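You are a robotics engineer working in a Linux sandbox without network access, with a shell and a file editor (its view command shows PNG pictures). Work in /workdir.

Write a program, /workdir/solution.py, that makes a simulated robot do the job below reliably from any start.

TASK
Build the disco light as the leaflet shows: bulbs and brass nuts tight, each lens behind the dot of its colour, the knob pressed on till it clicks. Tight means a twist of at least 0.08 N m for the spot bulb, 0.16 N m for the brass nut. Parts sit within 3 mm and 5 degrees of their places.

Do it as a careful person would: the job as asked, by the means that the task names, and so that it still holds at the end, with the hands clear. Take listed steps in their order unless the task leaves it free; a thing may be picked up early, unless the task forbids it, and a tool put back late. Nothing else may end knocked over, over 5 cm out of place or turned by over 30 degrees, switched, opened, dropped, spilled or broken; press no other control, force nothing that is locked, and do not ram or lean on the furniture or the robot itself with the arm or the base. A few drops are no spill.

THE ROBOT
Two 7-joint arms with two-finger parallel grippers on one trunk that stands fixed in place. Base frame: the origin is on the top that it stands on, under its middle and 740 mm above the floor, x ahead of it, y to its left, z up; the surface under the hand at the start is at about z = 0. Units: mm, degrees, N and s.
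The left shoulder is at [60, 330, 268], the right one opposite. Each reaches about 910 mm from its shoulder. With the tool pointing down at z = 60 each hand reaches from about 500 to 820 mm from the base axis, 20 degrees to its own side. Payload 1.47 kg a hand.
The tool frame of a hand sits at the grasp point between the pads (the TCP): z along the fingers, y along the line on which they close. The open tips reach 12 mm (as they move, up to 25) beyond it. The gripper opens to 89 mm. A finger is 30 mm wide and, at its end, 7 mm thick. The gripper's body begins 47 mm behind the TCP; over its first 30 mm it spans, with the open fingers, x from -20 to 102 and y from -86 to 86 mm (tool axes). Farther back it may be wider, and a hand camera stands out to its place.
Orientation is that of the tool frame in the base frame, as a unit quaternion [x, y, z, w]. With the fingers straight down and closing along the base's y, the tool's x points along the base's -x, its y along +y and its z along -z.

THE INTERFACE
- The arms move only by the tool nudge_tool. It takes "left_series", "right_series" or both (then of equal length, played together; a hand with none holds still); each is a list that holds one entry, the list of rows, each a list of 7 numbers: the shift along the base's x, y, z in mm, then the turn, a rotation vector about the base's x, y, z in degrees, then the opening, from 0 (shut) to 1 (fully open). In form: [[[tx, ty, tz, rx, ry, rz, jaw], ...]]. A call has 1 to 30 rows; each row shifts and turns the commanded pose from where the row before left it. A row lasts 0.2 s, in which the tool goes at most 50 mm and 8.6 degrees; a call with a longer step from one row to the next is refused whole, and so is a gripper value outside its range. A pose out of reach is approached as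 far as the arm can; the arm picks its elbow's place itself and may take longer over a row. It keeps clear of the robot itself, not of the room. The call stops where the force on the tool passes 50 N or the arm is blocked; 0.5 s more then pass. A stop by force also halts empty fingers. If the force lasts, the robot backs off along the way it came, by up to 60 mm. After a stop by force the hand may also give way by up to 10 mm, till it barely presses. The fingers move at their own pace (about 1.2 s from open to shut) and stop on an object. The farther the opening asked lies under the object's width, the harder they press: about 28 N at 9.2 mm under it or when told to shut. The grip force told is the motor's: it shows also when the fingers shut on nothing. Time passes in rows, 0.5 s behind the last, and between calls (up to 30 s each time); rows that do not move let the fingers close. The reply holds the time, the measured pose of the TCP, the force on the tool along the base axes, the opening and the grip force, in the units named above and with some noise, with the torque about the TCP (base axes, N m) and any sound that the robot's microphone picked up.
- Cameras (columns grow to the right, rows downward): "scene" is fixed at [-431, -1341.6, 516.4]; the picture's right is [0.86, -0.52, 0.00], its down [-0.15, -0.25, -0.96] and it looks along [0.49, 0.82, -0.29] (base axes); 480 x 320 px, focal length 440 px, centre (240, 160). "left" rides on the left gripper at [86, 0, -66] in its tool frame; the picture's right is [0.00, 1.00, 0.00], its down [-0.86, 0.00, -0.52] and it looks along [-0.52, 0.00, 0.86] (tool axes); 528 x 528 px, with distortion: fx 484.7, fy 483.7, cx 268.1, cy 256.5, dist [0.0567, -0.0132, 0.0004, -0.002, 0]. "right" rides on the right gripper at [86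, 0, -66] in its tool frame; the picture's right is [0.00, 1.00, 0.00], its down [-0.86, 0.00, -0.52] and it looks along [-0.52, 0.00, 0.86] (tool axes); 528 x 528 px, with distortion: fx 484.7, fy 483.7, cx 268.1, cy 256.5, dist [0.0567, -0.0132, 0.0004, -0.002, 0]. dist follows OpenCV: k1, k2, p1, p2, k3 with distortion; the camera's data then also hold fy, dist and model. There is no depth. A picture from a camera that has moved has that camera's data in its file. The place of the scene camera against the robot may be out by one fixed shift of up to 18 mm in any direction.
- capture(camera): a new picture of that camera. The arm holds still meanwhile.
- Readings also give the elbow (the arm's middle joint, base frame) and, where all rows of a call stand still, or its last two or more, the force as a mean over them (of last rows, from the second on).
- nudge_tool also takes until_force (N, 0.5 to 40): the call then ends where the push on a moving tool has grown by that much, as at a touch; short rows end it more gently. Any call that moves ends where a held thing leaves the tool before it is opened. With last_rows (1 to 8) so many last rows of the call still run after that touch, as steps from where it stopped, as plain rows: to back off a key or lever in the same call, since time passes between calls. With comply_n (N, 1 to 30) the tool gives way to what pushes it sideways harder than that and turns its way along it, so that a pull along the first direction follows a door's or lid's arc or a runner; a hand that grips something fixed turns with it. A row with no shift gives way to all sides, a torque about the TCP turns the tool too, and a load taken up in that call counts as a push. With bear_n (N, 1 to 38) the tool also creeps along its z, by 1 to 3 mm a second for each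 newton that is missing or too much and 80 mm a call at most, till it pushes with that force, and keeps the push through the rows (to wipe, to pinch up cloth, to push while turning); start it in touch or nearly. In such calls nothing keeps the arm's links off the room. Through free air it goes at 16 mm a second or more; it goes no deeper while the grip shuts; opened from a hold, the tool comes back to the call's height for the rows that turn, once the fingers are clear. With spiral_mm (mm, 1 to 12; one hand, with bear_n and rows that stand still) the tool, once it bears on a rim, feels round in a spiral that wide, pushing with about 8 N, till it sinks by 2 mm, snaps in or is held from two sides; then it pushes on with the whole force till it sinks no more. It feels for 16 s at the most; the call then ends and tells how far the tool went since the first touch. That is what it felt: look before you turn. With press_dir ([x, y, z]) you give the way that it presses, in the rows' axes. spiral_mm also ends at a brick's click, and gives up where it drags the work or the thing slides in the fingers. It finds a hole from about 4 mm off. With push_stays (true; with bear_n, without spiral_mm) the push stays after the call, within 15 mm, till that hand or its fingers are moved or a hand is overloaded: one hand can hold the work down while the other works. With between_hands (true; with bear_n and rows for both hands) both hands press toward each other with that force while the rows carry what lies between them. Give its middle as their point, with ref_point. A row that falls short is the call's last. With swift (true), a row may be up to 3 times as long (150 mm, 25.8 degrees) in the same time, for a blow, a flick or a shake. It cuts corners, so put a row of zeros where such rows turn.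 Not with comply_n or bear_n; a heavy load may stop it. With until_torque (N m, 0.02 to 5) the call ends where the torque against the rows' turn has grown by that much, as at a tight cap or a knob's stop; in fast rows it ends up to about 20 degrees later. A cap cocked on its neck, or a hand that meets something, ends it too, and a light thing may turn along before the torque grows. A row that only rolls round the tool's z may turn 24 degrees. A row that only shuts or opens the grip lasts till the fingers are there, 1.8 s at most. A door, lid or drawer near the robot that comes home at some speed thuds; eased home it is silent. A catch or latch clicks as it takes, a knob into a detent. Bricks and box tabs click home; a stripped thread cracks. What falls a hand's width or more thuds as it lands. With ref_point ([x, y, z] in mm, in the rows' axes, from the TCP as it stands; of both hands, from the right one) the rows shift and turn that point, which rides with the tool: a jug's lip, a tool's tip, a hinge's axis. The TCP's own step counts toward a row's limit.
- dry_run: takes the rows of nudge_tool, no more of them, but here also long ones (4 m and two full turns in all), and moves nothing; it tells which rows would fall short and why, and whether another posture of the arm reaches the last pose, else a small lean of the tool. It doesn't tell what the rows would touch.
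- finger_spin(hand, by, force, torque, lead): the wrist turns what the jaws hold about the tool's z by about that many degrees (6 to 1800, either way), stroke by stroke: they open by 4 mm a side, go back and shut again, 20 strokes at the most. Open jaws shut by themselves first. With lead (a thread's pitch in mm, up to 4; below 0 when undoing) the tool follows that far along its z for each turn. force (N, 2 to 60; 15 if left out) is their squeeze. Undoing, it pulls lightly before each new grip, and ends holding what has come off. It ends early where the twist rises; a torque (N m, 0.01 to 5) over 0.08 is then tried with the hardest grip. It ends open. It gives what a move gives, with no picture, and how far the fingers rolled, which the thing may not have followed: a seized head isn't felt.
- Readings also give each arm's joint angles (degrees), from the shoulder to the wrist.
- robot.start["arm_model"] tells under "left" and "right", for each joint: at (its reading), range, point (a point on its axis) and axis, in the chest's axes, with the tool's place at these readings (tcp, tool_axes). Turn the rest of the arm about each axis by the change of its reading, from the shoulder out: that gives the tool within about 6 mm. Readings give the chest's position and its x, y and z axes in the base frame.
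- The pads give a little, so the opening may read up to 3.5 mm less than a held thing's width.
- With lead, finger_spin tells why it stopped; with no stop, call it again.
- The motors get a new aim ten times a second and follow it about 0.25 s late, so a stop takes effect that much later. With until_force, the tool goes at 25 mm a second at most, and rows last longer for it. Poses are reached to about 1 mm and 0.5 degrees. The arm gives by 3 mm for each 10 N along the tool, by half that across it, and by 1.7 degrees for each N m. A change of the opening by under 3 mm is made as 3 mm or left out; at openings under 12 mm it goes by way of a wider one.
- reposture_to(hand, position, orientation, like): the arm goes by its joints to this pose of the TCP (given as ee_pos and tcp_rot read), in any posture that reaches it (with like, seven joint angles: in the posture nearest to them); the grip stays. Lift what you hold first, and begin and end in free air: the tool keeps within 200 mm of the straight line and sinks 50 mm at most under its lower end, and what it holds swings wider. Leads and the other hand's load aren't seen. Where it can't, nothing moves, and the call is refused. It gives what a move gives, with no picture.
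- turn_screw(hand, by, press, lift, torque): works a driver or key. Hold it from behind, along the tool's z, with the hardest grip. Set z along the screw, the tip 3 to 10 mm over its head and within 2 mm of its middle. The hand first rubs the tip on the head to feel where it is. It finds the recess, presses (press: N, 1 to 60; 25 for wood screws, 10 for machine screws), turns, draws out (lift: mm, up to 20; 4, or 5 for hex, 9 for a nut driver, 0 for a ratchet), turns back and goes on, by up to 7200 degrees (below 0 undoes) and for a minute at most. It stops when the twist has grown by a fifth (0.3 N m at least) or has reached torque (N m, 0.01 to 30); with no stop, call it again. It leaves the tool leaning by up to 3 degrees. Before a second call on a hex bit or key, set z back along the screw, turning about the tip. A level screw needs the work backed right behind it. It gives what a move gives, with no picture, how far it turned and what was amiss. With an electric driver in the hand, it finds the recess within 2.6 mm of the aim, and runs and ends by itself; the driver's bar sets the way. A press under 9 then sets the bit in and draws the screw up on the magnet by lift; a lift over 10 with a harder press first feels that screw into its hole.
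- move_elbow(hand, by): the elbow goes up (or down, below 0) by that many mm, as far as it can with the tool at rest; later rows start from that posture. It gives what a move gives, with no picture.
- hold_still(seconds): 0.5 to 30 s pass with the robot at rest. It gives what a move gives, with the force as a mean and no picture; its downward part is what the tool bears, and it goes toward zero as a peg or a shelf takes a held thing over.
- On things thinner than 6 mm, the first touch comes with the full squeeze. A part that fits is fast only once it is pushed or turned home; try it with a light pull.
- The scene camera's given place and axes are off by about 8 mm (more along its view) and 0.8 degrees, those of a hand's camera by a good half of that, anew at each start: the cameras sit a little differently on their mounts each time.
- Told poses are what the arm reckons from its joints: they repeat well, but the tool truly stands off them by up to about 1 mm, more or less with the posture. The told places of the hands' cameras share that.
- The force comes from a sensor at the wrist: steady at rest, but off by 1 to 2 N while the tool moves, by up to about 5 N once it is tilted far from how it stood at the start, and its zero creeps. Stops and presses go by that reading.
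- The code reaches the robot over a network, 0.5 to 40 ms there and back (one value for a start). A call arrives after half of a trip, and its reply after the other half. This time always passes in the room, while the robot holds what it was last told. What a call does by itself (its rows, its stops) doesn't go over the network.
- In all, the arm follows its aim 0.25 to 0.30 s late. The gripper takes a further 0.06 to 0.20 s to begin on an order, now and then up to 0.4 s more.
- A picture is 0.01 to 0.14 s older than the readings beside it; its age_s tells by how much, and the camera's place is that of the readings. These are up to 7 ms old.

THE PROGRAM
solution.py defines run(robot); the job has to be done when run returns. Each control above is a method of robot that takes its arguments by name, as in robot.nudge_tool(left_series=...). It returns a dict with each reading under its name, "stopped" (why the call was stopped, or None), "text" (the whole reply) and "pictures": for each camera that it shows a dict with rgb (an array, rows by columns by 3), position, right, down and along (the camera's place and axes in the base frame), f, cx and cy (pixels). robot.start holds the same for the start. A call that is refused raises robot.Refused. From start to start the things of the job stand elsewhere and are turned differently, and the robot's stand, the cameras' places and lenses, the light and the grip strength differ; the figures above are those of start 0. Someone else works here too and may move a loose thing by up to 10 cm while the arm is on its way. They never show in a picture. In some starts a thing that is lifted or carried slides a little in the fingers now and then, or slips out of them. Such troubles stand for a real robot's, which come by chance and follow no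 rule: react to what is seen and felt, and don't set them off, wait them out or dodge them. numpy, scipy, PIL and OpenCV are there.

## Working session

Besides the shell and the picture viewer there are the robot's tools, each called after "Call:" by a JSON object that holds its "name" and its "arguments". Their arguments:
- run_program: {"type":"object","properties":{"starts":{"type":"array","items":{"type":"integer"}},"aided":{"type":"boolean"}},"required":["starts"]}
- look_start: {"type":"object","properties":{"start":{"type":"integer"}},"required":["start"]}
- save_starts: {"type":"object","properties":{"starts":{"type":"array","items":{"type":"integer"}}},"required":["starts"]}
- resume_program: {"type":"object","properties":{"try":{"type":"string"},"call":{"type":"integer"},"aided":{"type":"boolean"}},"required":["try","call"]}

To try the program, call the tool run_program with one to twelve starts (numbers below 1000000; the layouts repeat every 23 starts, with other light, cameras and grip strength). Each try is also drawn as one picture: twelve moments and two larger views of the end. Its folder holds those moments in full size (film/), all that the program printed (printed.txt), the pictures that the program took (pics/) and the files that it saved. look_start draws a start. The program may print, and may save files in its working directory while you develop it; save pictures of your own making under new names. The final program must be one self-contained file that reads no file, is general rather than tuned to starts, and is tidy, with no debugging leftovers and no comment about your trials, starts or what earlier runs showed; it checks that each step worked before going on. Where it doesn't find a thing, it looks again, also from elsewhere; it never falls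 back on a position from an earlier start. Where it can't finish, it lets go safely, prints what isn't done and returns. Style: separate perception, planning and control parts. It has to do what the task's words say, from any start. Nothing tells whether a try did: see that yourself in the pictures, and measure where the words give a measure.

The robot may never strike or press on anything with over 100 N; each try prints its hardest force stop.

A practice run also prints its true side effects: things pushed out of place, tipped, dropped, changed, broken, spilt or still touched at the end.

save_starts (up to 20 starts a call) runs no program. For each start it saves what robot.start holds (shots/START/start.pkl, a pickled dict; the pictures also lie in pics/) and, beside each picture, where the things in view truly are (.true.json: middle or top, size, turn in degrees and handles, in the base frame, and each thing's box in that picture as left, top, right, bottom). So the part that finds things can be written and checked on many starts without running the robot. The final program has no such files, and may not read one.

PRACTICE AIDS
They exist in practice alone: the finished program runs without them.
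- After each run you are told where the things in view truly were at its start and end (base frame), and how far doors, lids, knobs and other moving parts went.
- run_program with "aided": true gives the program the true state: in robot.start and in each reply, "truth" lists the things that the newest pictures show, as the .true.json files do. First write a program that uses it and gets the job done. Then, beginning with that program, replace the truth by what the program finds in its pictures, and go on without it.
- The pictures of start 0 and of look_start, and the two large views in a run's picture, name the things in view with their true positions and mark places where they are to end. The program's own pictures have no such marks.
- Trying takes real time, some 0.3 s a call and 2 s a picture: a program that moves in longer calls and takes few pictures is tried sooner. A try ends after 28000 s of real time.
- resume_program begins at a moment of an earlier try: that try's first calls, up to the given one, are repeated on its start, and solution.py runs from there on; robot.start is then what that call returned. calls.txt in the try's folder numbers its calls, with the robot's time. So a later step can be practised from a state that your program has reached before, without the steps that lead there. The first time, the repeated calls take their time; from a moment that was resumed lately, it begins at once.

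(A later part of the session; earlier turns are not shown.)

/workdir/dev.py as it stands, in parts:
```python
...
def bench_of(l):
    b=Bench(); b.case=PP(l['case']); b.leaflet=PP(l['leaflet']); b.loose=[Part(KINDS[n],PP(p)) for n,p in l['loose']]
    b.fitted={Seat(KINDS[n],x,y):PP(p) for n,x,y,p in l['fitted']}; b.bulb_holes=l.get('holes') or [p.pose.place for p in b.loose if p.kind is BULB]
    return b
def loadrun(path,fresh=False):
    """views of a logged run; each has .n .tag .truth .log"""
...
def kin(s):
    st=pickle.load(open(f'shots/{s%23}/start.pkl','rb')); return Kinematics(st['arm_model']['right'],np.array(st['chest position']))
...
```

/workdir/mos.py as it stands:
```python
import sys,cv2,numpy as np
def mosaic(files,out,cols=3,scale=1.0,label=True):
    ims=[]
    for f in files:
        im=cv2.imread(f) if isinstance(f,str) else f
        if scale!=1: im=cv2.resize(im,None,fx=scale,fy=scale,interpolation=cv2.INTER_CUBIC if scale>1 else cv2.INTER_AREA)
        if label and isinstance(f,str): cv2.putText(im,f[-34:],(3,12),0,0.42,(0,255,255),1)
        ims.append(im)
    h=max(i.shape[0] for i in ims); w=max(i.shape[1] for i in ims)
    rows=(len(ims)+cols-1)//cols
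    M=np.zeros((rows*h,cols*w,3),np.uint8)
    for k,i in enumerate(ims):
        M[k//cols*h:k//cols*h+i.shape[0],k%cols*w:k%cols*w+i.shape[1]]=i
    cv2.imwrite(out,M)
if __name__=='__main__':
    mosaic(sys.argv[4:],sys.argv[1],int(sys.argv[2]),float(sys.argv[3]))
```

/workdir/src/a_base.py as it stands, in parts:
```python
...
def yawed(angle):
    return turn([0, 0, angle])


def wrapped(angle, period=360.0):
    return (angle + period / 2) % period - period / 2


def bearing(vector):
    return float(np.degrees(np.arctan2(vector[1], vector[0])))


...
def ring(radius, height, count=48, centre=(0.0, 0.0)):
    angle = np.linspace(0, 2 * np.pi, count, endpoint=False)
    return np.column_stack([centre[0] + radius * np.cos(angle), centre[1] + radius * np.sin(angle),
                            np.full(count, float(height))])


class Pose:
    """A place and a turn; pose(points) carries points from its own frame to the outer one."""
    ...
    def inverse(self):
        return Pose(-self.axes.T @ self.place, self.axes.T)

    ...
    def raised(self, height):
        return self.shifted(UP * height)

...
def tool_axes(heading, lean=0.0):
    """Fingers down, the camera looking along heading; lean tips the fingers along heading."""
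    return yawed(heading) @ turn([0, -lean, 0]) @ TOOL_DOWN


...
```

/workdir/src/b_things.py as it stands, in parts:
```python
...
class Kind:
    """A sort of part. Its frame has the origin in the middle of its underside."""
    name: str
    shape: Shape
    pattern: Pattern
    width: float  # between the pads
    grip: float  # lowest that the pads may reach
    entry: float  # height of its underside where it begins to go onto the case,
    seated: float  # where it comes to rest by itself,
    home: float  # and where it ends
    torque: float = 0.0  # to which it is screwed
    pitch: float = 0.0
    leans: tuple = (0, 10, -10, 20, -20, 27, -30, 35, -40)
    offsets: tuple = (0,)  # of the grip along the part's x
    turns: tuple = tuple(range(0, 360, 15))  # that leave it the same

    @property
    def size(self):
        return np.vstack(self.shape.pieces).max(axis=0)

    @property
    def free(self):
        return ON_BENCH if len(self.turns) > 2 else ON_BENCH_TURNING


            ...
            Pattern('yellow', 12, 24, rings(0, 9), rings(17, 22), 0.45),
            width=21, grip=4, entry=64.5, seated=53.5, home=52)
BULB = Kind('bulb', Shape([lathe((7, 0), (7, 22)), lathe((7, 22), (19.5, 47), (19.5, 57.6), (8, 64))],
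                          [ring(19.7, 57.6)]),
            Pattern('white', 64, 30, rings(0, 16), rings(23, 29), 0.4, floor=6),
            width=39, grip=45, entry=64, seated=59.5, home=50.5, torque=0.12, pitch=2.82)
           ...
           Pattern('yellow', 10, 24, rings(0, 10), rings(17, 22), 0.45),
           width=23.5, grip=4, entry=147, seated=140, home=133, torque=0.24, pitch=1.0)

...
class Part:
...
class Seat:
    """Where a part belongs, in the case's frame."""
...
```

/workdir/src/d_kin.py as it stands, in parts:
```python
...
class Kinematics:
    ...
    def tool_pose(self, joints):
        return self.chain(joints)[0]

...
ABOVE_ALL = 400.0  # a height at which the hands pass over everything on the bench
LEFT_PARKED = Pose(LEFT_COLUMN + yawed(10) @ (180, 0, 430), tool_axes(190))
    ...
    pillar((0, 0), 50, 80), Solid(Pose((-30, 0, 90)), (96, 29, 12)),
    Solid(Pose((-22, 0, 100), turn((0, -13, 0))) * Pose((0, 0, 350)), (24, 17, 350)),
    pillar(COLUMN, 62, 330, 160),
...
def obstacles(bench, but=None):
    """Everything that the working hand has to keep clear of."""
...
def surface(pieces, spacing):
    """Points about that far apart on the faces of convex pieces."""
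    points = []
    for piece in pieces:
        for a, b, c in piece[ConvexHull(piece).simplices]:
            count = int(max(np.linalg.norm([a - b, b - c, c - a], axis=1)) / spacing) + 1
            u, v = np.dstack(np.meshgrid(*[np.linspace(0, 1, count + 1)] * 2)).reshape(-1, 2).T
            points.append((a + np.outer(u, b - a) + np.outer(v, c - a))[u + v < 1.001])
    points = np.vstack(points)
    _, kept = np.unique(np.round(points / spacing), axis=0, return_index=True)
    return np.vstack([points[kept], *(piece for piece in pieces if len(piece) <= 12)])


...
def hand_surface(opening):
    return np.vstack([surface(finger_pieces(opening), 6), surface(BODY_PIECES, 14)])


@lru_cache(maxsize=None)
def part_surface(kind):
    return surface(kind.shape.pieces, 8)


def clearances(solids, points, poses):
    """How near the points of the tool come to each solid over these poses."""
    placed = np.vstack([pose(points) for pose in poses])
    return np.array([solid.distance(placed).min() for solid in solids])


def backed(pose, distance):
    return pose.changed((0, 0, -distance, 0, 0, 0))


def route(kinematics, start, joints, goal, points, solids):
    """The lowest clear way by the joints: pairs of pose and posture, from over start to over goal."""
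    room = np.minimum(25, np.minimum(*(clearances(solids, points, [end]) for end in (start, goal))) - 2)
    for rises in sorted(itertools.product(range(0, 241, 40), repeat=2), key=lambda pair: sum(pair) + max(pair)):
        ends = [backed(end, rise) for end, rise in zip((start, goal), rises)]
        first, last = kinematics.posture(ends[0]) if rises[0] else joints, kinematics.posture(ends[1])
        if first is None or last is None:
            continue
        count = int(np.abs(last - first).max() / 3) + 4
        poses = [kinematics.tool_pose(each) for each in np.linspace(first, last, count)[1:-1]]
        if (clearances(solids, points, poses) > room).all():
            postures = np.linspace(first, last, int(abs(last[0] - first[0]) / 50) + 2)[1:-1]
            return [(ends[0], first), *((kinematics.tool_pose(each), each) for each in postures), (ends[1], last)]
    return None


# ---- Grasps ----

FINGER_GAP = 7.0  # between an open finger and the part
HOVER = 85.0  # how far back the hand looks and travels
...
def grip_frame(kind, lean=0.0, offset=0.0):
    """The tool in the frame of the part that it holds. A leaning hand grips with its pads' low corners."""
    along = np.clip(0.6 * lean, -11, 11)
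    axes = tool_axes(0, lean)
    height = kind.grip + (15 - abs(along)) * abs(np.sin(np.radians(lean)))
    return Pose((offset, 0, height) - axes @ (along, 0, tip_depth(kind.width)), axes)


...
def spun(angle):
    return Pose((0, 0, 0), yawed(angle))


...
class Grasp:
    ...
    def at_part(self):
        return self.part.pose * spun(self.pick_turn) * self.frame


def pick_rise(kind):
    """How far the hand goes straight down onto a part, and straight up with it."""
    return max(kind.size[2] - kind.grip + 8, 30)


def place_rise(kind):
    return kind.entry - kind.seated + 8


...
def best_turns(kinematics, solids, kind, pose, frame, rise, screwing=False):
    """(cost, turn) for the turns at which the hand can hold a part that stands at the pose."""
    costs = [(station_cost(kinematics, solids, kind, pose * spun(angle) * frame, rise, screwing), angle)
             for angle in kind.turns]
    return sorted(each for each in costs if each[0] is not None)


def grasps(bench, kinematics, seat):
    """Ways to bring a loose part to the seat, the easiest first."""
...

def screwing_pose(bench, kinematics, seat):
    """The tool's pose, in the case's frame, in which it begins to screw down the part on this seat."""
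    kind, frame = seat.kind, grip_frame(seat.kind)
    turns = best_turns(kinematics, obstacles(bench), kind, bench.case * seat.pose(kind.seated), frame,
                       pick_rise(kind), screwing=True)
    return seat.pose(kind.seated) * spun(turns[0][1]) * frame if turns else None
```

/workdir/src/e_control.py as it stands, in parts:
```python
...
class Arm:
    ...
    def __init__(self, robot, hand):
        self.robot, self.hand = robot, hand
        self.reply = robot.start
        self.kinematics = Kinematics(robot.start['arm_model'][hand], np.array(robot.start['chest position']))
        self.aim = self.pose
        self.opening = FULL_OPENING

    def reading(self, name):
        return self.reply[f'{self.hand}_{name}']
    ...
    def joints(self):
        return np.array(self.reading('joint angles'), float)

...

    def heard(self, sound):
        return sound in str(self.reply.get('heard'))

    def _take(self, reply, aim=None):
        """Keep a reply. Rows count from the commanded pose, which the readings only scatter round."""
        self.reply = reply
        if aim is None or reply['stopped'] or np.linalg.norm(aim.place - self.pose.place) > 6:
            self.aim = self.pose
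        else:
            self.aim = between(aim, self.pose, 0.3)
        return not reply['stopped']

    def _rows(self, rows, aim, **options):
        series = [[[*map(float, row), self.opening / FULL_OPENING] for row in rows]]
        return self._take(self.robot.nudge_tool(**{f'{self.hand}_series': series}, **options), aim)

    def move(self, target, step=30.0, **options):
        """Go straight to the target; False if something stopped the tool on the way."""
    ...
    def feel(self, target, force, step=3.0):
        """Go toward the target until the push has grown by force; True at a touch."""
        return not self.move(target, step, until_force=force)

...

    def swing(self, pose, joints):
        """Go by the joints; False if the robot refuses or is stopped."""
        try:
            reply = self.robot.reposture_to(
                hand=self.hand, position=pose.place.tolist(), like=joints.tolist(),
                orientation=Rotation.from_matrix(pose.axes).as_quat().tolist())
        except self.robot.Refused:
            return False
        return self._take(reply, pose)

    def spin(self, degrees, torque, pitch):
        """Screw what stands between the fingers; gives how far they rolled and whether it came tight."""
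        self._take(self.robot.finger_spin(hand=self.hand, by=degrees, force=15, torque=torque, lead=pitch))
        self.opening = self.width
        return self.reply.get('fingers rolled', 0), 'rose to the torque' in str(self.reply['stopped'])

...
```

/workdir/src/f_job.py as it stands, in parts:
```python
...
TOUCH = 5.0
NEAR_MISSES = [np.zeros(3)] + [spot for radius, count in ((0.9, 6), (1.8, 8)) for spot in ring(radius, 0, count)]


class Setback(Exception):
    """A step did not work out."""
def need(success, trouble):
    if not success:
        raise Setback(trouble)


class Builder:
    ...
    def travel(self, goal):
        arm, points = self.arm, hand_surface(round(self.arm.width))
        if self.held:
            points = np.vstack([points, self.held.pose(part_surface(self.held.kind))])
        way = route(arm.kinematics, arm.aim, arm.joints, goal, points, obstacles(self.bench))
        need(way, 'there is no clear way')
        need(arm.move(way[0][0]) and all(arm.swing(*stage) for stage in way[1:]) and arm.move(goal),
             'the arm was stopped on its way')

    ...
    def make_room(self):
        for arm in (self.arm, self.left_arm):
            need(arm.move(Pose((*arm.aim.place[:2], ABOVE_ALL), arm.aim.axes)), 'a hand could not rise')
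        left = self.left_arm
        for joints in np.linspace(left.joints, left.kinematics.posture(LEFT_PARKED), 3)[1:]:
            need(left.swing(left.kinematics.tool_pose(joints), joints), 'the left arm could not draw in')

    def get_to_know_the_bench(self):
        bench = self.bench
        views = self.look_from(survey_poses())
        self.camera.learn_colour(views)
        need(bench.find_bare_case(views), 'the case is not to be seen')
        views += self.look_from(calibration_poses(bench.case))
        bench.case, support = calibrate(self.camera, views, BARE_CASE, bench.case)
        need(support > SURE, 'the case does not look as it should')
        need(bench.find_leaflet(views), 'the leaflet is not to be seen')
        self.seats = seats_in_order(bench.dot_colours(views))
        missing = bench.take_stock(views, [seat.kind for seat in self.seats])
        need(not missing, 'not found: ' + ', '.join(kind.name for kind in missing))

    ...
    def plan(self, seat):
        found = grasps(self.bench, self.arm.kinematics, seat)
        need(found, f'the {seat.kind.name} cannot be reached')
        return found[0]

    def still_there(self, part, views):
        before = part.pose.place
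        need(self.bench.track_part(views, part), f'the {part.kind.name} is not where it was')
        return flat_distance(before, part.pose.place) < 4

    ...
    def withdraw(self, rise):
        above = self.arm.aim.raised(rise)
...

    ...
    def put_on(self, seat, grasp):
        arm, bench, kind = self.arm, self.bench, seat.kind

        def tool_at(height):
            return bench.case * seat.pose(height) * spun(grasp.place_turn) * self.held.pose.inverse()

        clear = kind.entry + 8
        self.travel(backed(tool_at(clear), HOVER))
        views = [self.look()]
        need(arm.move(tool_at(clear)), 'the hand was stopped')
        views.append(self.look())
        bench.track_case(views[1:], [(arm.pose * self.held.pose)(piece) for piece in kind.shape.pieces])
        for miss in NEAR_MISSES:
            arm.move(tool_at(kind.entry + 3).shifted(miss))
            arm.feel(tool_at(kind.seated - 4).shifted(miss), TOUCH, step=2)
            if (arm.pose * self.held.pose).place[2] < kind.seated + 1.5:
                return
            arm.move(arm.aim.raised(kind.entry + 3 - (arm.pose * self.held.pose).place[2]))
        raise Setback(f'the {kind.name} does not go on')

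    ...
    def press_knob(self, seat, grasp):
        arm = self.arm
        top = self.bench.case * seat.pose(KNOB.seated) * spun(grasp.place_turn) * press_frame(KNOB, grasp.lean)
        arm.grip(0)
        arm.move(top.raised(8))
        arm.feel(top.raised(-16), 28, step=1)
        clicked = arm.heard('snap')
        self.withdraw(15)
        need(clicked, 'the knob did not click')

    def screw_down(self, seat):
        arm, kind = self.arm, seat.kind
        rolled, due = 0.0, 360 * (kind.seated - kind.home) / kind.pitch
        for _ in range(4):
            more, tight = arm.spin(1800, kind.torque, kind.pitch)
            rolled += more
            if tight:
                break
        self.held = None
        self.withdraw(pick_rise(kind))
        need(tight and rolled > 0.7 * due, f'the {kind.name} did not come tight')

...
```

```bash
cd /workdir && cat > ed.py <<'EOF'
def sub(path, old, new, count=1):
    path='/workdir/'+path
    s=open(path).read()
    assert old in s, (path, old)
    open(path,'w').write(s.replace(old,new,count))
def cut(path, start, end, new):
    """replace from start (inclusive) to end (exclusive)"""
    path='/workdir/'+path
    s=open(path).read(); i=s.index(start); j=s.index(end,i) if end else len(s)
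    open(path,'w').write(s[:i]+new+s[j:])
EOF
python3 - <<'EOF'
from ed import *
cut('src/d_kin.py','def route(','# ---- Grasps','''def detours(start, goal):
    """Poses high over the bench by way of which the hand may get round something."""
    swings = [bearing(end.place - COLUMN) for end in (start, goal)]
    rolls = [wrapped(end.yaw - swing) for end, swing in zip((start, goal), swings)]
    for height, radius, share, roll in itertools.product((280, ABOVE_ALL), (300, 210, 420), (0.5, 0.2, 0.8), rolls):
        swing = swings[0] + share * (swings[1] - swings[0])
        yield Pose(COLUMN + yawed(swing) @ (radius, 0, height), tool_axes(swing + 180 + roll))


def route(kinematics, start, joints, goal, points, solids):
    """The lowest clear way by the joints, from behind start to behind goal: pairs of pose and posture."""
    room = np.minimum(25, np.minimum(*(clearances(solids, points, [end]) for end in (start, goal))) - 3)

    def is_free(*poses):
        return (clearances(solids, points, poses) > room).all()

    def is_open(first, last):
        postures = np.linspace(first[1], last[1], int(np.abs(last[1] - first[1]).max() / 3) + 4)[1:-1]
        return is_free(*map(kinematics.tool_pose, postures))

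    def stages(poses):
        return [(pose, posture) for pose in poses if (posture := kinematics.posture(pose)) is not None]

    def behind(end):
        return stages(itertools.takewhile(is_free, (backed(end, rise) for rise in range(40, 241, 40))))

    firsts, lasts = [(start, joints)] + behind(start), stages([goal]) + behind(goal)
    for i, j in sorted(np.ndindex(len(firsts), len(lasts)), key=lambda pair: sum(pair) + max(pair)):
        if is_open(firsts[i], lasts[j]):
            return [firsts[i], lasts[j]]
    for via in stages(filter(is_free, detours(start, goal))):
        first, last = (next((end for end in ends if is_open(end, via)), None) for ends in (firsts, lasts))
        if first and last:
            return [first, via, last]
    return None


''')
sub('src/d_kin.py',"Pose((0, 0, 350)), (24, 17, 350)),","Pose((0, 0, 350)), (24, 17, 350), 12),")
sub('src/e_control.py',"""        count = int(max(""","""        if np.abs(whole).max() < 0.25:
            return True
        count = int(max(""")
cut('src/e_control.py','    def swing(','    def spin(','''    def seek_hole(self):
        """Press down what the fingers hold and feel round with it till it sinks."""
        self._rows([np.zeros(6)] * 5, None, bear_n=10, spiral_mm=3, press_dir=[0, 0, -1])

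    def swing(self, goal, joints):
        """Go by the joints, in short legs; False if the robot refuses or is stopped."""
        postures = np.linspace(self.joints, joints, int(abs(joints[0] - self.joints[0]) / 50) + 2)[1:]
        for pose, posture in zip([*map(self.kinematics.tool_pose, postures[:-1]), goal], postures):
            try:
                reply = self.robot.reposture_to(
                    hand=self.hand, position=pose.place.tolist(), like=posture.tolist(),
                    orientation=Rotation.from_matrix(pose.axes).as_quat().tolist())
            except self.robot.Refused:
                return False
            if not self._take(reply, pose):
                return False
        return True

''')
cut('src/f_job.py',"        left = self.left_arm\n","\n    def get_to_know","""        need(self.left_arm.swing(LEFT_PARKED, self.left_arm.kinematics.posture(LEFT_PARKED)),
             'the left arm could not draw in')
""")
cut('src/f_job.py',"        for miss in NEAR_MISSES:","        raise Setback(f'the {kind.name} does not","""        for _ in range(3):
            arm.move(tool_at(kind.entry + 3))
            arm.feel(tool_at(kind.seated - 4), TOUCH, step=2)
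            if (arm.pose * self.held.pose).place[2] > kind.seated + kind.slack:
                arm.seek_hole()
            if (arm.pose * self.held.pose).place[2] < kind.seated + kind.slack:
                return
            arm.move(arm.aim.raised(kind.entry + 3 - (arm.pose * self.held.pose).place[2]))
""")
sub('src/f_job.py',"NEAR_MISSES = [np.zeros(3)] + [spot for radius, count in ((0.9, 6), (1.8, 8)) for spot in ring(radius, 0, count)]\n","")
sub('src/b_things.py',"    torque: float = 0.0  # to","    slack: float = 2.0  # how far short of seated it may be let go\n    torque: float = 0.0  # to")
sub('src/b_things.py',"seated=53.5, home=52)","seated=53.5, home=52, slack=5)")
sub('src/b_things.py',"seated=140, home=133,","seated=140, home=133, slack=3,")
EOF
python3 - <<'EOF'
import os; os.chdir('/workdir')
exec(open('dev.py').read())
V,cam=loadrun('014_start7'); v=V[-1]; b=bench_of(v.log); K=kin(7)
seat=Seat(BULB,75,20); g=grasps(b,K,seat)[0]; goal=backed(g.at_part().raised(30),HOVER)
print(goal.place,g.pick_turn,K.posture(goal))
t=time.time(); r=route(K,v.tool,K.posture(v.tool),goal,hand_surface(53),obstacles(b)); print([(p.place,q) for p,q in r],time.time()-t)
EOF
python3 build.py dev_log.py
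```

```text
[ -13.87 -135.27  190.94] 330 [115.87 -46.87   0.75 159.7   -5.14  75.55 -32.01]Traceback (most recent call last):
  File "<stdin>", line 6, in <module>
TypeError: 'NoneType' object is not iterable
```

Call:
{"name": "run_program", "arguments": {"starts": [1,7], "aided": true}}

```text
start 1: the program ran to its end; ended at 116 s after 74 calls; force stops 0; side effects: none; picture: runs/016_start1/film.png
truly, at the start (base frame, mm): disco light case middle [322.0, -253.0, 73.0], turned -82.0 degrees; lamp barrel middle [358.0, -474.0, 38.0], turned -1.0 degrees; red lens middle [287.0, -665.0, 14.0], turned 18.0 degrees; lamp barrel middle [357.0, -548.0, 38.0], turned 0.0 degrees; green lens middle [275.0, -465.0, 14.0], turned 0.0 degrees; lamp barrel middle [409.0, -624.0, 38.0], turned -16.0 degrees; blue lens middle [216.0, -560.0, 14.0], turned 6.0 degrees; front plate middle [406.0, 106.0, 16.0], turned -117.0 degrees; spot bulb middle [118.0, 84.0, 38.0], turned 12.0 degrees; spot bulb middle [130.0, 25.0, 38.0], turned 12.0 degrees; spot bulb middle [143.0, -34.0, 38.0], turned 12.0 degrees; brass nut middle [94.0, -418.0, 8.0], turned 10.0 degrees; brass nut middle [144.0, -559.0, 8.0], turned 0.0 degrees; speed knob middle [214.0, -487.0, 10.0], turned 4.0 degrees; leaflet middle [543.0, -295.0, 133.0], turned -87.0 degrees; filter packet middle [670.0, 280.0, 15.0], turned -85.0 degrees
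truly, at the end (base frame, mm): disco light case middle [322.0, -253.0, 73.0], turned -82.0 degrees; lamp barrel middle [358.0, -474.0, 38.0], turned -1.0 degrees; red lens middle [287.0, -665.0, 14.0], turned 18.0 degrees; lamp barrel middle [357.0, -548.0, 38.0], turned 0.0 degrees; green lens middle [275.0, -465.0, 14.0], turned 0.0 degrees; lamp barrel middle [409.0, -624.0, 38.0], turned -16.0 degrees; blue lens middle [216.0, -560.0, 14.0], turned 6.0 degrees; front plate middle [406.0, 106.0, 16.0], turned -117.0 degrees; spot bulb middle [118.0, 84.0, 38.0], turned 12.0 degrees; spot bulb middle [130.0, 25.0, 38.0], turned 12.0 degrees; spot bulb middle [143.0, -34.0, 38.0], turned 12.0 degrees; brass nut middle [94.0, -418.0, 8.0], turned 10.0 degrees; brass nut middle [144.0, -559.0, 8.0], turned 0.0 degrees; speed knob middle [286.0, -296.0, 63.0], turned 41.0 degrees; leaflet middle [543.0, -295.0, 133.0], turned -87.0 degrees; bulb block middle [130.0, 25.0, 13.0], turned -78.0 degrees
-- knob x=37.5 call 45 t=60.0 cpu=27
   plan [ 213.76 -487.07] lean 10 cost 17
   SETBACK ('the knob did not click',) _fit_part>fit_part>press_knob>need>_init call 74
Not done: the knob did not click

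start 7: the program ran to its end; ended at 114 s after 74 calls; force stops 0; side effects: none; picture: runs/016_start7/film.png
truly, at the start (base frame, mm): disco light case middle [303.0, -187.0, 73.0], turned -55.0 degrees; lamp barrel middle [520.0, -282.0, 38.0], turned 15.0 degrees; red lens middle [598.0, -427.0, 14.0], turned 15.0 degrees; lamp barrel middle [608.0, -315.0, 38.0], turned 24.0 degrees; green lens middle [450.0, -345.0, 14.0], turned 51.0 degrees; lamp barrel middle [695.0, -385.0, 38.0], turned 40.0 degrees; blue lens middle [423.0, -435.0, 14.0], turned 26.0 degrees; front plate middle [62.0, 84.0, 16.0], turned -47.0 degrees; spot bulb middle [-3.0, -142.0, 38.0], turned 62.0 degrees; spot bulb middle [50.0, -170.0, 38.0], turned 62.0 degrees; spot bulb middle [103.0, -199.0, 38.0], turned 62.0 degrees; brass nut middle [285.0, -431.0, 8.0], turned 32.0 degrees; brass nut middle [521.0, -492.0, 8.0], turned 48.0 degrees; speed knob middle [377.0, -389.0, 10.0], turned 9.0 degrees; leaflet middle [506.0, -23.0, 133.0], turned -48.0 degrees
truly, at the end (base frame, mm): disco light case middle [303.0, -187.0, 73.0], turned -55.0 degrees; lamp barrel middle [520.0, -282.0, 38.0], turned 15.0 degrees; red lens middle [598.0, -427.0, 14.0], turned 15.0 degrees; lamp barrel middle [608.0, -315.0, 38.0], turned 24.0 degrees; green lens middle [450.0, -345.0, 14.0], turned 51.0 degrees; lamp barrel middle [695.0, -385.0, 38.0], turned 40.0 degrees; blue lens middle [423.0, -435.0, 14.0], turned 26.0 degrees; front plate middle [62.0, 84.0, 16.0], turned -47.0 degrees; spot bulb middle [-3.0, -142.0, 38.0], turned 62.0 degrees; spot bulb middle [50.0, -170.0, 38.0], turned 62.0 degrees; spot bulb middle [103.0, -199.0, 38.0], turned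 62.0 degrees; brass nut middle [285.0, -431.0, 8.0], turned 32.0 degrees; brass nut middle [521.0, -492.0, 8.0], turned 48.0 degrees; speed knob middle [290.0, -242.0, 62.0], turned 45.0 degrees; bulb block middle [50.0, -170.0, 13.0], turned -28.0 degrees; leaflet middle [506.0, -23.0, 133.0], turned -48.0 degrees
-- knob x=37.5 call 46 t=58.3 cpu=27
   plan [ 376.57 -388.47] lean 0 cost 12
! 65 t=101.7 nudge _fit_part>fit_part>put_on>seek_hole p=[290.1, -241.8, 80.7] F=[0.9, 0.6, 1.2] w=21.2 g=27.9 q=[21, -31, 0, 172, 0, 38, 0] {'heard': 'snap'} stopped in row 5 (right hand): it sank and bears again, or is held from two sides; the commanded pose is now the measured one
   SETBACK ('the knob did not click',) _fit_part>fit_part>press_knob>need>_init call 74
Not done: the knob did not click
```

```bash
cd /workdir && sed -n '52,75p' runs/016_start1/spy.txt | sed 's/_fit_part>fit_part>//' | cut -c1-230; echo; sed -n '60,75p' runs/016_start7/spy.txt | sed 's/_fit_part>fit_part>//'| cut -c1-200
```

```text
52 capture pick>look
53 t=93.1 nudge pick>feel>move p=[212.5, -485.8, 30.9] F=[-0.1, 0.0, 0.1] w=35.3 g=0.0 q=[-44, -16, 0, 171, -4, 35, -10]  
54 t=94.4 nudge pick>grip p=[212.4, -485.7, 30.7] F=[0.0, 0.0, 0.2] w=20.8 g=27.1 q=[-44, -16, 0, 171, -4, 35, -11]  
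55 capture pick>look
56 t=95.4 nudge pick>withdraw>move p=[212.1, -485.6, 61.0] F=[-0.4, 0.0, 0.2] w=20.8 g=26.5 q=[-43, -24, -1, 170, -4, 44, -11]  
57 t=96.7 nudge pick>withdraw>move p=[225.3, -493.6, 144.9] F=[-0.4, -0.1, -0.1] w=20.8 g=27.2 q=[-44, -34, 1, 160, -2, 64, -12]  
58 capture look
59 t=98.2 repos put_on>travel>swing p=[286.3, -403.8, 165.4] F=[0.1, -0.2, 0.1] w=20.8 g=26.5 q=[-17, -35, 0, 157, -1, 68, -5]  
60 t=99.5 repos put_on>travel>swing p=[298.9, -294.3, 186.8] F=[-0.1, -0.2, 0.0] w=20.8 g=26.9 q=[8, -36, 0, 154, 0, 72, 0]  
61 capture put_on>look
62 t=100.7 nudge put_on>move p=[284.2, -296.7, 102.9] F=[0.0, -0.2, 0.1] w=20.8 g=27.2 q=[8, -30, 0, 165, 0, 55, 0]  
63 capture put_on>look
64 t=101.5 nudge put_on>move p=[284.4, -296.9, 98.5] F=[-0.2, 0.1, -0.1] w=20.8 g=27.3 q=[8, -29, 0, 166, 0, 54, 0]  
65 t=104.0 nudge put_on>feel>move p=[284.7, -296.5, 84.1] F=[-0.3, 0.0, 0.8] w=20.8 g=27.2 q=[8, -26, 0, 167, 0, 50, 0]  stopped in row 10 (right hand): the force on the tool changed by as much as was asked; the commanded pose now
66 t=105.2 nudge let_go>grip p=[284.7, -296.5, 84.1] F=[-0.1, 0.1, -0.1] w=34.9 g=0.0 q=[8, -26, 0, 167, 0, 50, 0]  
67 capture let_go>look
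68 t=106.0 nudge let_go>withdraw>move p=[283.7, -296.8, 102.7] F=[0.1, -0.2, -0.1] w=34.9 g=0.1 q=[8, -30, 1, 166, 0, 55, 0]  
69 t=107.1 nudge let_go>withdraw>move p=[299.1, -295.0, 186.5] F=[-0.3, -0.3, -0.4] w=34.9 g=0.1 q=[8, -36, 0, 154, 0, 72, 0]  
70 t=108.5 nudge press_knob>grip p=[299.2, -295.0, 186.6] F=[-0.1, -0.3, -0.2] w=0.0 g=22.9 q=[8, -36, 0, 154, 0, 72, 0]  
71 t=109.6 nudge press_knob>move p=[276.1, -297.8, 107.0] F=[-0.1, -0.2, 0.0] w=0.0 g=22.4 q=[8, -33, 1, 166, 1, 57, 0]  
72 t=114.0 nudge press_knob>feel>move p=[277.5, -297.7, 99.0] F=[-1.2, 0.0, 3.7] w=0.0 g=22.1 q=[8, -31, 1, 167, 1, 54, 0]  stopped in row 19 (right hand): the force on the tool changed by as much as was asked; the commanded pose 
73 t=114.8 nudge press_knob>withdraw>move p=[276.3, -297.8, 112.6] F=[0.0, -0.2, -0.2] w=0.0 g=22.7 q=[8, -34, 1, 166, 1, 58, 0]  
74 t=115.9 nudge press_knob>withdraw>move p=[290.8, -295.4, 197.4] F=[-0.3, -0.4, -0.3] w=0.0 g=23.1 q=[8, -39, 1, 154, 0, 75, 0]  

60 capture put_on>look
61 t=96.7 nudge put_on>move p=[290.2, -241.6, 101.0] F=[-0.1, 0.1, 0.3] w=21.2 g=27.5 q=[21, -35, 0, 170, 0, 44, 1]  
62 capture put_on>look
63 t=97.5 nudge put_on>move p=[290.6, -241.5, 96.2] F=[0.2, -0.2, 0.1] w=21.2 g=28.0 q=[21, -34, 0, 171, 0, 43, 1]  
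64 t=99.0 nudge put_on>feel>move p=[290.8, -241.4, 90.5] F=[0.0, -0.3, 0.4] w=21.2 g=27.7 q=[21, -32, 0, 171, 0, 41, 1]  stopped in row 5 (right hand): the force on the tool changed by as much as was 
65 t=101.7 nudge put_on>seek_hole p=[290.1, -241.8, 80.7] F=[0.9, 0.6, 1.2] w=21.2 g=27.9 q=[21, -31, 0, 172, 0, 38, 0] {'heard': 'snap'} stopped in row 5 (right hand): it sank and bears again, or is 
66 t=102.9 nudge let_go>grip p=[290.0, -241.8, 80.6] F=[0.1, 0.1, 0.4] w=35.2 g=0.0 q=[21, -31, 0, 172, 0, 38, 0]  
67 capture let_go>look
68 t=103.7 nudge let_go>withdraw>move p=[289.4, -241.7, 100.2] F=[0.0, -0.2, 0.0] w=35.2 g=0.0 q=[21, -36, 0, 171, 0, 44, 0]  
69 t=104.8 nudge let_go>withdraw>move p=[289.6, -242.0, 184.0] F=[0.0, -0.2, -0.1] w=35.2 g=0.1 q=[21, -46, 0, 162, 0, 64, 0]  
70 t=106.2 nudge press_knob>grip p=[289.8, -241.9, 184.3] F=[0.3, -0.2, 0.0] w=0.0 g=20.6 q=[21, -46, 0, 162, 0, 64, 0]  
71 t=107.3 nudge press_knob>move p=[290.2, -241.8, 105.1] F=[0.4, -0.1, 0.0] w=0.0 g=20.6 q=[21, -36, 0, 170, 0, 46, 0]  
72 t=112.1 nudge press_knob>feel>move p=[290.8, -241.5, 95.3] F=[-0.7, -0.2, 2.0] w=0.0 g=22.4 q=[21, -33, 0, 171, 0, 43, 0]  stopped in row 21 (right hand): the force on the tool changed by as much a
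73 t=112.8 nudge press_knob>withdraw>move p=[290.3, -241.5, 110.2] F=[-0.2, 0.0, 0.0] w=0.0 g=21.1 q=[21, -36, 0, 170, 0, 47, 0]  
74 t=114.0 nudge press_knob>withdraw>move p=[290.3, -241.5, 194.5] F=[0.0, 0.0, -0.1] w=0.0 g=20.8 q=[20, -46, 0, 160, 0, 66, 0]  
```

```bash
cd /workdir && cat > solution.py <<'EOF'
import numpy as np
def run(robot):
    S={'r':robot.start}; J=0
    def nud(rows,**kw):
        S['r']=robot.nudge_tool(right_series=[[[*map(float,r),0,0,0,J] for r in rows]],**kw); return S['r']
    def P(): return np.array(S['r']['right_ee_pos'])
    def show(tag):
        r=S['r']; print(tag,r['t'],P(),r['right_ft_force'],r['right_torque'],(r['stopped'] or '')[:60],r.get('heard'))
    def tr(): print([(t['centre'],t['tilt'],t['foot_top_z']) for t in robot.capture(camera='right')['truth'] if 'knob' in t['name']])
    nud([(0,0,-2)]*3); show('a'); 
    for i in range(9):
        nud([(0,0,-1.5)]); show('b')
        if i in(1,8): tr()
        if S['r']['right_ft_force'][2]>36: break
    tr()
    nud([(0,0,10)]*3)
EOF
```

```text
(no output)
```

Call:
{"name": "resume_program", "arguments": {"try": "016_start1", "call": 71, "aided": true}}

```text
start 1: the program ran to its end; ended at 119 s after 14 calls; force stops 0; side effects: none; picture: runs/017_start1/film.png
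truly, at the start (base frame, mm): disco light case middle [322.0, -253.0, 73.0], turned -82.0 degrees; lamp barrel middle [358.0, -474.0, 38.0], turned -1.0 degrees; red lens middle [287.0, -665.0, 14.0], turned 18.0 degrees; lamp barrel middle [357.0, -548.0, 38.0], turned 0.0 degrees; green lens middle [275.0, -465.0, 14.0], turned 0.0 degrees; lamp barrel middle [409.0, -624.0, 38.0], turned -16.0 degrees; blue lens middle [216.0, -560.0, 14.0], turned 6.0 degrees; front plate middle [406.0, 106.0, 16.0], turned -117.0 degrees; spot bulb middle [118.0, 84.0, 38.0], turned 12.0 degrees; spot bulb middle [130.0, 25.0, 38.0], turned 12.0 degrees; spot bulb middle [143.0, -34.0, 38.0], turned 12.0 degrees; brass nut middle [94.0, -418.0, 8.0], turned 10.0 degrees; brass nut middle [144.0, -559.0, 8.0], turned 0.0 degrees; speed knob middle [214.0, -487.0, 10.0], turned 4.0 degrees; leaflet middle [543.0, -295.0, 133.0], turned -87.0 degrees; filter packet middle [670.0, 280.0, 15.0], turned -85.0 degrees
truly, at the end (base frame, mm): disco light case middle [322.0, -253.0, 73.0], turned -82.0 degrees; lamp barrel middle [358.0, -474.0, 38.0], turned -1.0 degrees; red lens middle [287.0, -665.0, 14.0], turned 18.0 degrees; lamp barrel middle [357.0, -548.0, 38.0], turned 0.0 degrees; green lens middle [275.0, -465.0, 14.0], turned 0.0 degrees; lamp barrel middle [409.0, -624.0, 38.0], turned -16.0 degrees; blue lens middle [216.0, -560.0, 14.0], turned 6.0 degrees; front plate middle [406.0, 106.0, 16.0], turned -117.0 degrees; spot bulb middle [118.0, 84.0, 38.0], turned 12.0 degrees; spot bulb middle [130.0, 25.0, 38.0], turned 12.0 degrees; spot bulb middle [143.0, -34.0, 38.0], turned 12.0 degrees; brass nut middle [94.0, -418.0, 8.0], turned 10.0 degrees; brass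 nut middle [144.0, -559.0, 8.0], turned 0.0 degrees; speed knob middle [286.0, -296.0, 62.0], turned 42.0 degrees; leaflet middle [543.0, -295.0, 133.0], turned -87.0 degrees; bulb block middle [130.0, 25.0, 13.0], turned -78.0 degrees
a 110.8 [ 276.2 -297.5  101. ] [0.0, -0.1, 0.0] [0.03, 0.0, 0.01]  None
b 111.5 [ 276.3 -297.7   99.4] [0.0, -0.2, 0.1] [0.04, 0.01, 0.0]  None
b 112.3 [ 277.1 -297.6   98.9] [-0.6, -0.1, 3.1] [0.0, 0.0, 0.0]  None
[([286.0, -296.0, 63.0], 0, [53.0, 72.0])]
b 113.1 [ 277.2 -297.5   98.7] [-2.5, -0.3, 5.9] [0.01, 0.05, 0.01]  None
b 113.8 [ 277.3 -297.4   98.5] [-2.7, -0.4, 9.4] [0.0, -0.01, 0.01]  None
b 114.6 [ 277.5 -297.4   97.7] [-3.9, -1.2, 11.3] [-0.01, 0.0, 0.02]  snap
b 115.4 [ 277.4 -297.4   97.6] [-6.3, -1.4, 16.1] [-0.01, 0.01, 0.01]  None
b 116.1 [ 277.6 -297.4   97.5] [-7.5, -1.4, 19.1] [-0.01, 0.02, 0.02]  None
b 116.9 [ 277.7 -297.4   97.5] [-8.8, -2.0, 21.9] [-0.02, 0.02, 0.02]  None
b 117.6 [ 277.9 -297.4   97.4] [-11.6, -2.5, 27.9] [-0.03, 0.03, 0.0]  None
[([286.0, -296.0, 62.0], 3, [51.0, 72.0])]
[([286.0, -296.0, 62.0], 3, [51.0, 72.0])]
```

```bash
cd /workdir && cat > solution.py <<'EOF'
import numpy as np
def run(robot):
    S={'r':robot.start}; J=0
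    def nud(rows,**kw):
        S['r']=robot.nudge_tool(right_series=[[[*map(float,r),0,0,0,J] for r in rows]],**kw); return S['r']
    def P(): return np.array(S['r']['right_ee_pos'])
    def show(tag):
        r=S['r']; print(tag,r['t'],P(),r['right_ft_force'],r['right_torque'],r['right_tcp_rot'],(r['stopped'] or '')[:60],r.get('heard'))
    def tr(): print([(t['centre'],t['tilt'],t['foot_top_z']) for t in robot.capture(camera='right')['truth'] if 'knob' in t['name']])
    nud([(0,0,-0.96)]*25,until_force=28); show('a'); tr()
    nud([(0,0,0)]*20,bear_n=20,comply_n=1,press_dir=[0,0,-1]); show('b'); tr()
    nud([(0,0,0)]*20,bear_n=30,comply_n=1,press_dir=[0,0,-1]); show('c'); tr()
    nud([(0,0,10)]*3); tr()
EOF
```

```text
(no output)
```

Call:
{"name": "resume_program", "arguments": {"try": "016_start1", "call": 71, "aided": true}}

```text
start 1: the program ran to its end; ended at 124 s after 8 calls; force stops 0; side effects: none; picture: runs/018_start1/film.png
truly, at the start (base frame, mm): disco light case middle [322.0, -253.0, 73.0], turned -82.0 degrees; lamp barrel middle [358.0, -474.0, 38.0], turned -1.0 degrees; red lens middle [287.0, -665.0, 14.0], turned 18.0 degrees; lamp barrel middle [357.0, -548.0, 38.0], turned 0.0 degrees; green lens middle [275.0, -465.0, 14.0], turned 0.0 degrees; lamp barrel middle [409.0, -624.0, 38.0], turned -16.0 degrees; blue lens middle [216.0, -560.0, 14.0], turned 6.0 degrees; front plate middle [406.0, 106.0, 16.0], turned -117.0 degrees; spot bulb middle [118.0, 84.0, 38.0], turned 12.0 degrees; spot bulb middle [130.0, 25.0, 38.0], turned 12.0 degrees; spot bulb middle [143.0, -34.0, 38.0], turned 12.0 degrees; brass nut middle [94.0, -418.0, 8.0], turned 10.0 degrees; brass nut middle [144.0, -559.0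, 8.0], turned 0.0 degrees; speed knob middle [214.0, -487.0, 10.0], turned 4.0 degrees; leaflet middle [543.0, -295.0, 133.0], turned -87.0 degrees; filter packet middle [670.0, 280.0, 15.0], turned -85.0 degrees
truly, at the end (base frame, mm): disco light case middle [322.0, -253.0, 73.0], turned -82.0 degrees; lamp barrel middle [358.0, -474.0, 38.0], turned -1.0 degrees; red lens middle [287.0, -665.0, 14.0], turned 18.0 degrees; lamp barrel middle [357.0, -548.0, 38.0], turned 0.0 degrees; green lens middle [275.0, -465.0, 14.0], turned 0.0 degrees; lamp barrel middle [409.0, -624.0, 38.0], turned -16.0 degrees; blue lens middle [216.0, -560.0, 14.0], turned 6.0 degrees; spot bulb middle [118.0, 84.0, 38.0], turned 12.0 degrees; spot bulb middle [130.0, 25.0, 38.0], turned 12.0 degrees; spot bulb middle [143.0, -34.0, 38.0], turned 12.0 degrees; brass nut middle [94.0, -418.0, 8.0], turned 10.0 degrees; brass nut middle [144.0, -559.0, 8.0], turned 0.0 degrees; speed knob middle [286.0, -296.0, 62.0], turned 41.0 degrees; leaflet middle [543.0, -295.0, 133.0], turned -87.0 degrees; bulb block middle [130.0, 25.0, 13.0], turned -78.0 degrees
a 114.0 [ 277.4 -297.6   99. ] [-1.2, 0.0, 3.7] [0.02, -0.06, 0.0] [0.994, 0.068, -0.085, 0.005] stopped in row 19 (right hand): the force on the tool change None
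[([286.0, -296.0, 63.0], 0, [53.0, 72.0])]
b 118.6 [ 276.  -297.9   97.3] [0.6, -1.4, 17.1] [-0.01, -0.18, 0.0] [0.996, 0.067, -0.066, 0.004]  snap
[([286.0, -296.0, 62.0], 0, [52.0, 71.0])]
c 123.2 [ 272.8 -298.    95.6] [-1.7, -1.2, 30.1] [0.07, -0.35, -0.02] [0.998, 0.066, -0.009, 0.006]  None
[([286.0, -296.0, 62.0], 0, [52.0, 71.0])]
[([286.0, -296.0, 62.0], 0, [52.0, 71.0])]
```

```bash
cd /workdir && cat > t.py <<'EOF'
exec(open('dev.py').read())
V,cam=loadrun('014_start7'); v=V[-1]; b=bench_of(v.log); K=kin(7)
seat=Seat(BULB,75,20); G=grasps(b,K,seat)
print([(g.part.pose.place[:2],g.lean,g.pick_turn,round(g.cost)) for g in G[:14]])
g=G[0]; goal=backed(g.at_part().raised(30),HOVER)
S=obstacles(b); pts=hand_surface(53); start=v.tool; q=K.posture(start); l=K.posture(goal)
print(np.round(clearances(S,pts,[goal])))
for via in list(detours(start,goal))[:18]:
    m=K.posture(via)
    if m is not None: print(via.place,m, np.round(clearances(S,pts,[K.tool_pose(x) for x in np.linspace(m,l,30)]))[:8])
EOF
python3 t.py
```

```text
[(array([  -2.6 , -141.78]), 10, 330, 24), (array([  -2.6 , -141.78]), 10, 330, 25), (array([  -2.6 , -141.78]), 10, 345, 25), (array([  -2.6 , -141.78]), 10, 345, 26), (array([  -2.6 , -141.78]), -10, 165, 32), (array([  -2.6 , -141.78]), -10, 165, 32), (array([  -2.6 , -141.78]), 10, 0, 32), (array([  -2.6 , -141.78]), 10, 0, 32), (array([  -2.6 , -141.78]), -10, 150, 33), (array([  -2.6 , -141.78]), -10, 150, 33), (array([  -2.6 , -141.78]), -10, 135, 34), (array([  -2.6 , -141.78]), -10, 135, 34), (array([  50.07, -169.99]), 10, 300, 51), (array([  50.07, -169.99]), 10, 300, 51)]
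[166. 100.  96.  33. 102. 266. 398. 125. 191. 359. 400. 166. 148. 140. 368. 186. 256. 302. 357. 225. 225. 410. 412. 180. 140. 153. 109. 141.  98. 707. 510. 603. 509. 508. 489. 488. 651.
 652. 206. 413. 630. 305.]
[182.72 -56.25 280.  ] [ 65.86 -35.42   0.   139.89  -0.    75.53   0.31] [166. 100.  94. -25. 102. 140. 198. 125.]
[182.72 -56.25 280.  ] [ 65.85 -35.42  -0.   139.88  -0.01  75.52 -39.23] [166. 100.  94. -23. 102. 141. 200. 125.]
[ 293.47 -141.6   280.  ] [ 38.91 -35.43   0.   139.89  -0.    75.53   0.31] [166. 100.  93. -17. 102. 160. 235. 125.]
[ 293.47 -141.6   280.  ] [ 38.91 -35.42  -0.   139.89  -0.01  75.53 -39.22] [166. 100.  92. -19. 102. 162. 235. 125.]
[ 45.31 -30.36 280.  ] [ 92.8  -35.42   0.   139.88  -0.    75.53   0.3 ] [166. 100.  96. -29. 102. 112. 219. 125.]
[ 45.31 -30.36 280.  ] [ 92.8  -35.41  -0.   139.88  -0.01  75.52 -39.24] [166. 100.  95. -29. 102. 144. 262. 125.]
[ 145.9  -138.37  280.  ] [ 65.86 -55.97   0.   150.33  -0.01  85.63   0.31] [166. 100.  96. -12.  94. 193. 278. 125.]
[ 145.9  -138.37  280.  ] [ 65.85 -55.96  -0.   150.33  -0.01  85.62 -39.23] [166. 100.  96.  -8.  98. 203. 287. 125.]
[ 223.43 -198.12  280.  ] [ 38.92 -55.97   0.   150.33  -0.01  85.63   0.32] [166. 100.  96. -11.  94. 193. 283. 125.]
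[ 223.43 -198.12  280.  ] [ 38.91 -55.97  -0.   150.33  -0.01  85.63 -39.22] [166. 100.  96.  -7.  98. 200. 289. 125.]
[  49.72 -120.25  280.  ] [ 92.8  -55.96   0.   150.33  -0.01  85.63   0.3 ] [166. 100.  96. -12.  94. 199. 295. 125.]
[  49.72 -120.25  280.  ] [ 92.79 -55.96  -0.   150.33  -0.01  85.62 -39.24] [166. 100.  96.  -3.  98. 228. 342. 125.]
[231.81  53.25 280.  ] [ 65.86 -11.13  -0.   120.25  -0.    70.87   0.31] [166. 100.  92. -29. 102.  61.  94. 125.]
[231.81  53.25 280.  ] [ 65.85 -11.12  -0.   120.24  -0.    70.87 -39.23] [166. 100.  92. -29. 102.  59.  91. 125.]
[386.85 -66.24 280.  ] [ 38.91 -11.13  -0.   120.25  -0.    70.87   0.31] [166. 100.  91. -28. 102. 110. 163. 125.]
[386.85 -66.24 280.  ] [ 38.91 -11.13  -0.   120.25  -0.    70.87 -39.23] [166. 100.  91. -28. 102. 110. 163. 125.]
[ 39.44  89.5  280.  ] [ 92.8  -11.13  -0.   120.24  -0.    70.87   0.3 ] [166. 100.  94. -29. 102.  -7. 134. 125.]
[ 39.44  89.5  280.  ] [ 92.8  -11.12  -0.   120.24  -0.    70.87 -39.24] [166. 100.  93. -29. 102.  46. 166. 125.]
```

```bash
cd /workdir && python3 - <<'EOF'
from ed import *
cut('src/d_kin.py',"    rolls = [wrapped(end.yaw","        swing = swings[0]","""    rolls = [wrapped(end.yaw - swing) for end, swing in zip((start, goal), swings)] + [-80, 80]
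    for height, radius, share, roll in itertools.product((280, ABOVE_ALL), (210, 300), (0.5, 0.9, 0.1), rolls):
""")
sub('src/d_kin.py','''def route(kinematics, start, joints, goal, points, solids):
    """The lowest clear way by the joints, from behind start to behind goal: pairs of pose and posture."""
''','''def route(kinematics, start, joints, goal, points, solids):
    """The lowest clear way by the joints, from behind start to behind goal: pairs of pose and posture."""
''')
sub('src/d_kin.py','''def part_surface(kind):
    return surface(kind.shape.pieces, 8)
''','''def part_surface(kind):
    return surface(kind.shape.pieces, 8)


def tool_points(opening, held=None):
    """The surface of the hand and of the part that it holds, in the tool's frame."""
    hand = hand_surface(round(opening))
    return np.vstack([hand, held.pose(part_surface(held.kind))]) if held else hand
''')
cut('src/d_kin.py','def screwing_pose(',None,'''def choose_grasp(bench, kinematics, start, joints, seat):
    """The easiest grasp that has clear ways to the part and on to the seat, or None."""
    kind = seat.kind
    for grasp in grasps(bench, kinematics, seat)[:12]:
        held = Part(kind, grasp.frame.inverse())
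        over_part = backed(grasp.at_part().raised(pick_rise(kind)), HOVER)
        over_seat = backed(grasp.at_seat(bench.case, seat, held).raised(place_rise(kind)), HOVER)
        if (route(kinematics, start, joints, over_part, tool_points(kind.width + 2 * FINGER_GAP), obstacles(bench))
                and route(kinematics, over_part, kinematics.posture(over_part), over_seat,
                          tool_points(kind.width, held), obstacles(bench, but=grasp.part))):
            return grasp
    return None


def screwing_pose(bench, kinematics, seat):
    """The tool's pose, in the case's frame, in which it begins to screw down the part on this seat."""
    kind, frame = seat.kind, grip_frame(seat.kind)
    turns = best_turns(kinematics, obstacles(bench), kind, bench.case * seat.pose(kind.seated), frame,
                       pick_rise(kind), screwing=True)
    return seat.pose(kind.seated) * spun(turns[0][1]) * frame if turns else None
''')
sub('src/d_kin.py','''        return self.part.pose * spun(self.pick_turn) * self.frame
''','''        return self.part.pose * spun(self.pick_turn) * self.frame

    def at_seat(self, case, seat, held):
        return case * seat.pose(seat.kind.seated) * spun(self.place_turn) * held.pose.inverse()
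''')
cut('src/f_job.py',"        arm, points = self.arm","        need(way,","""        arm = self.arm
        way = route(arm.kinematics, arm.aim, arm.joints, goal, tool_points(arm.width, self.held), obstacles(self.bench))
""")
cut('src/f_job.py',"        found = grasps(","\n    def still_there","""        grasp = choose_grasp(self.bench, self.arm.kinematics, self.arm.aim, self.arm.joints, seat)
        need(grasp, f'the {seat.kind.name} cannot be reached')
        return grasp
""")
sub('src/f_job.py',"return bench.case * seat.pose(height) * spun(grasp.place_turn) * self.held.pose.inverse()","return grasp.at_seat(bench.case, seat, self.held).raised(height - kind.seated)")
cut('src/f_job.py',"        arm.feel(top.raised(-16)","    def screw_down","""        arm.feel(top.raised(-8), TOUCH, step=2)
        for force in (20, 30):
            if 'snap' not in arm.sounds:
                arm.press(force)
        self.withdraw(20)
        need('snap' in arm.sounds, 'the knob did not click')

""")
cut('src/e_control.py',"    def heard(","    def _take","")
sub('src/e_control.py',"        self.opening = FULL_OPENING\n","        self.opening = FULL_OPENING\n        self.sounds = ''\n")
sub('src/e_control.py',"        self.reply = reply\n","        self.reply = reply\n        self.sounds += str(reply.get('heard') or '')\n")
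sub('src/e_control.py',"    def seek_hole(self):","""    def press(self, force):
        self._rows([np.zeros(6)] * 15, None, bear_n=force, press_dir=[0, 0, -1])

    def seek_hole(self):""")
EOF
cat > t.py <<'EOF'
exec(open('dev.py').read())
V,cam=loadrun('014_start7'); v=V[-1]; b=bench_of(v.log); K=kin(7)
t=time.time(); g=choose_grasp(b,K,v.tool,K.posture(v.tool),Seat(BULB,75,20)); print(g.part.pose.place,g.lean,g.pick_turn,g.cost,time.time()-t)
goal=backed(g.at_part().raised(30),HOVER)
t=time.time(); r=route(K,v.tool,K.posture(v.tool),goal,hand_surface(53),obstacles(b)); print([(p.place,q) for p,q in r],time.time()-t)
EOF
python3 t.py;  python3 build.py dev_log.py
```

```text
[  -2.6  -141.78    6.  ] 10 330 24.437203632778164 13.864673852920532
[(array([ 290.3, -241.9,  195.5]), array([ 20.73, -46.19,  -0.05, 159.91,   0.31,  66.08,  -0.06])), (array([  17.09, -124.43,  280.  ]), array([101.77, -55.95,  -0.  , 150.32,  -0.01,  85.62, -80.03])), (array([ -13.87, -135.27,  190.94]), array([115.87, -46.87,   0.75, 159.7 ,  -5.14,  75.55, -32.01]))] 3.3247485160827637
```

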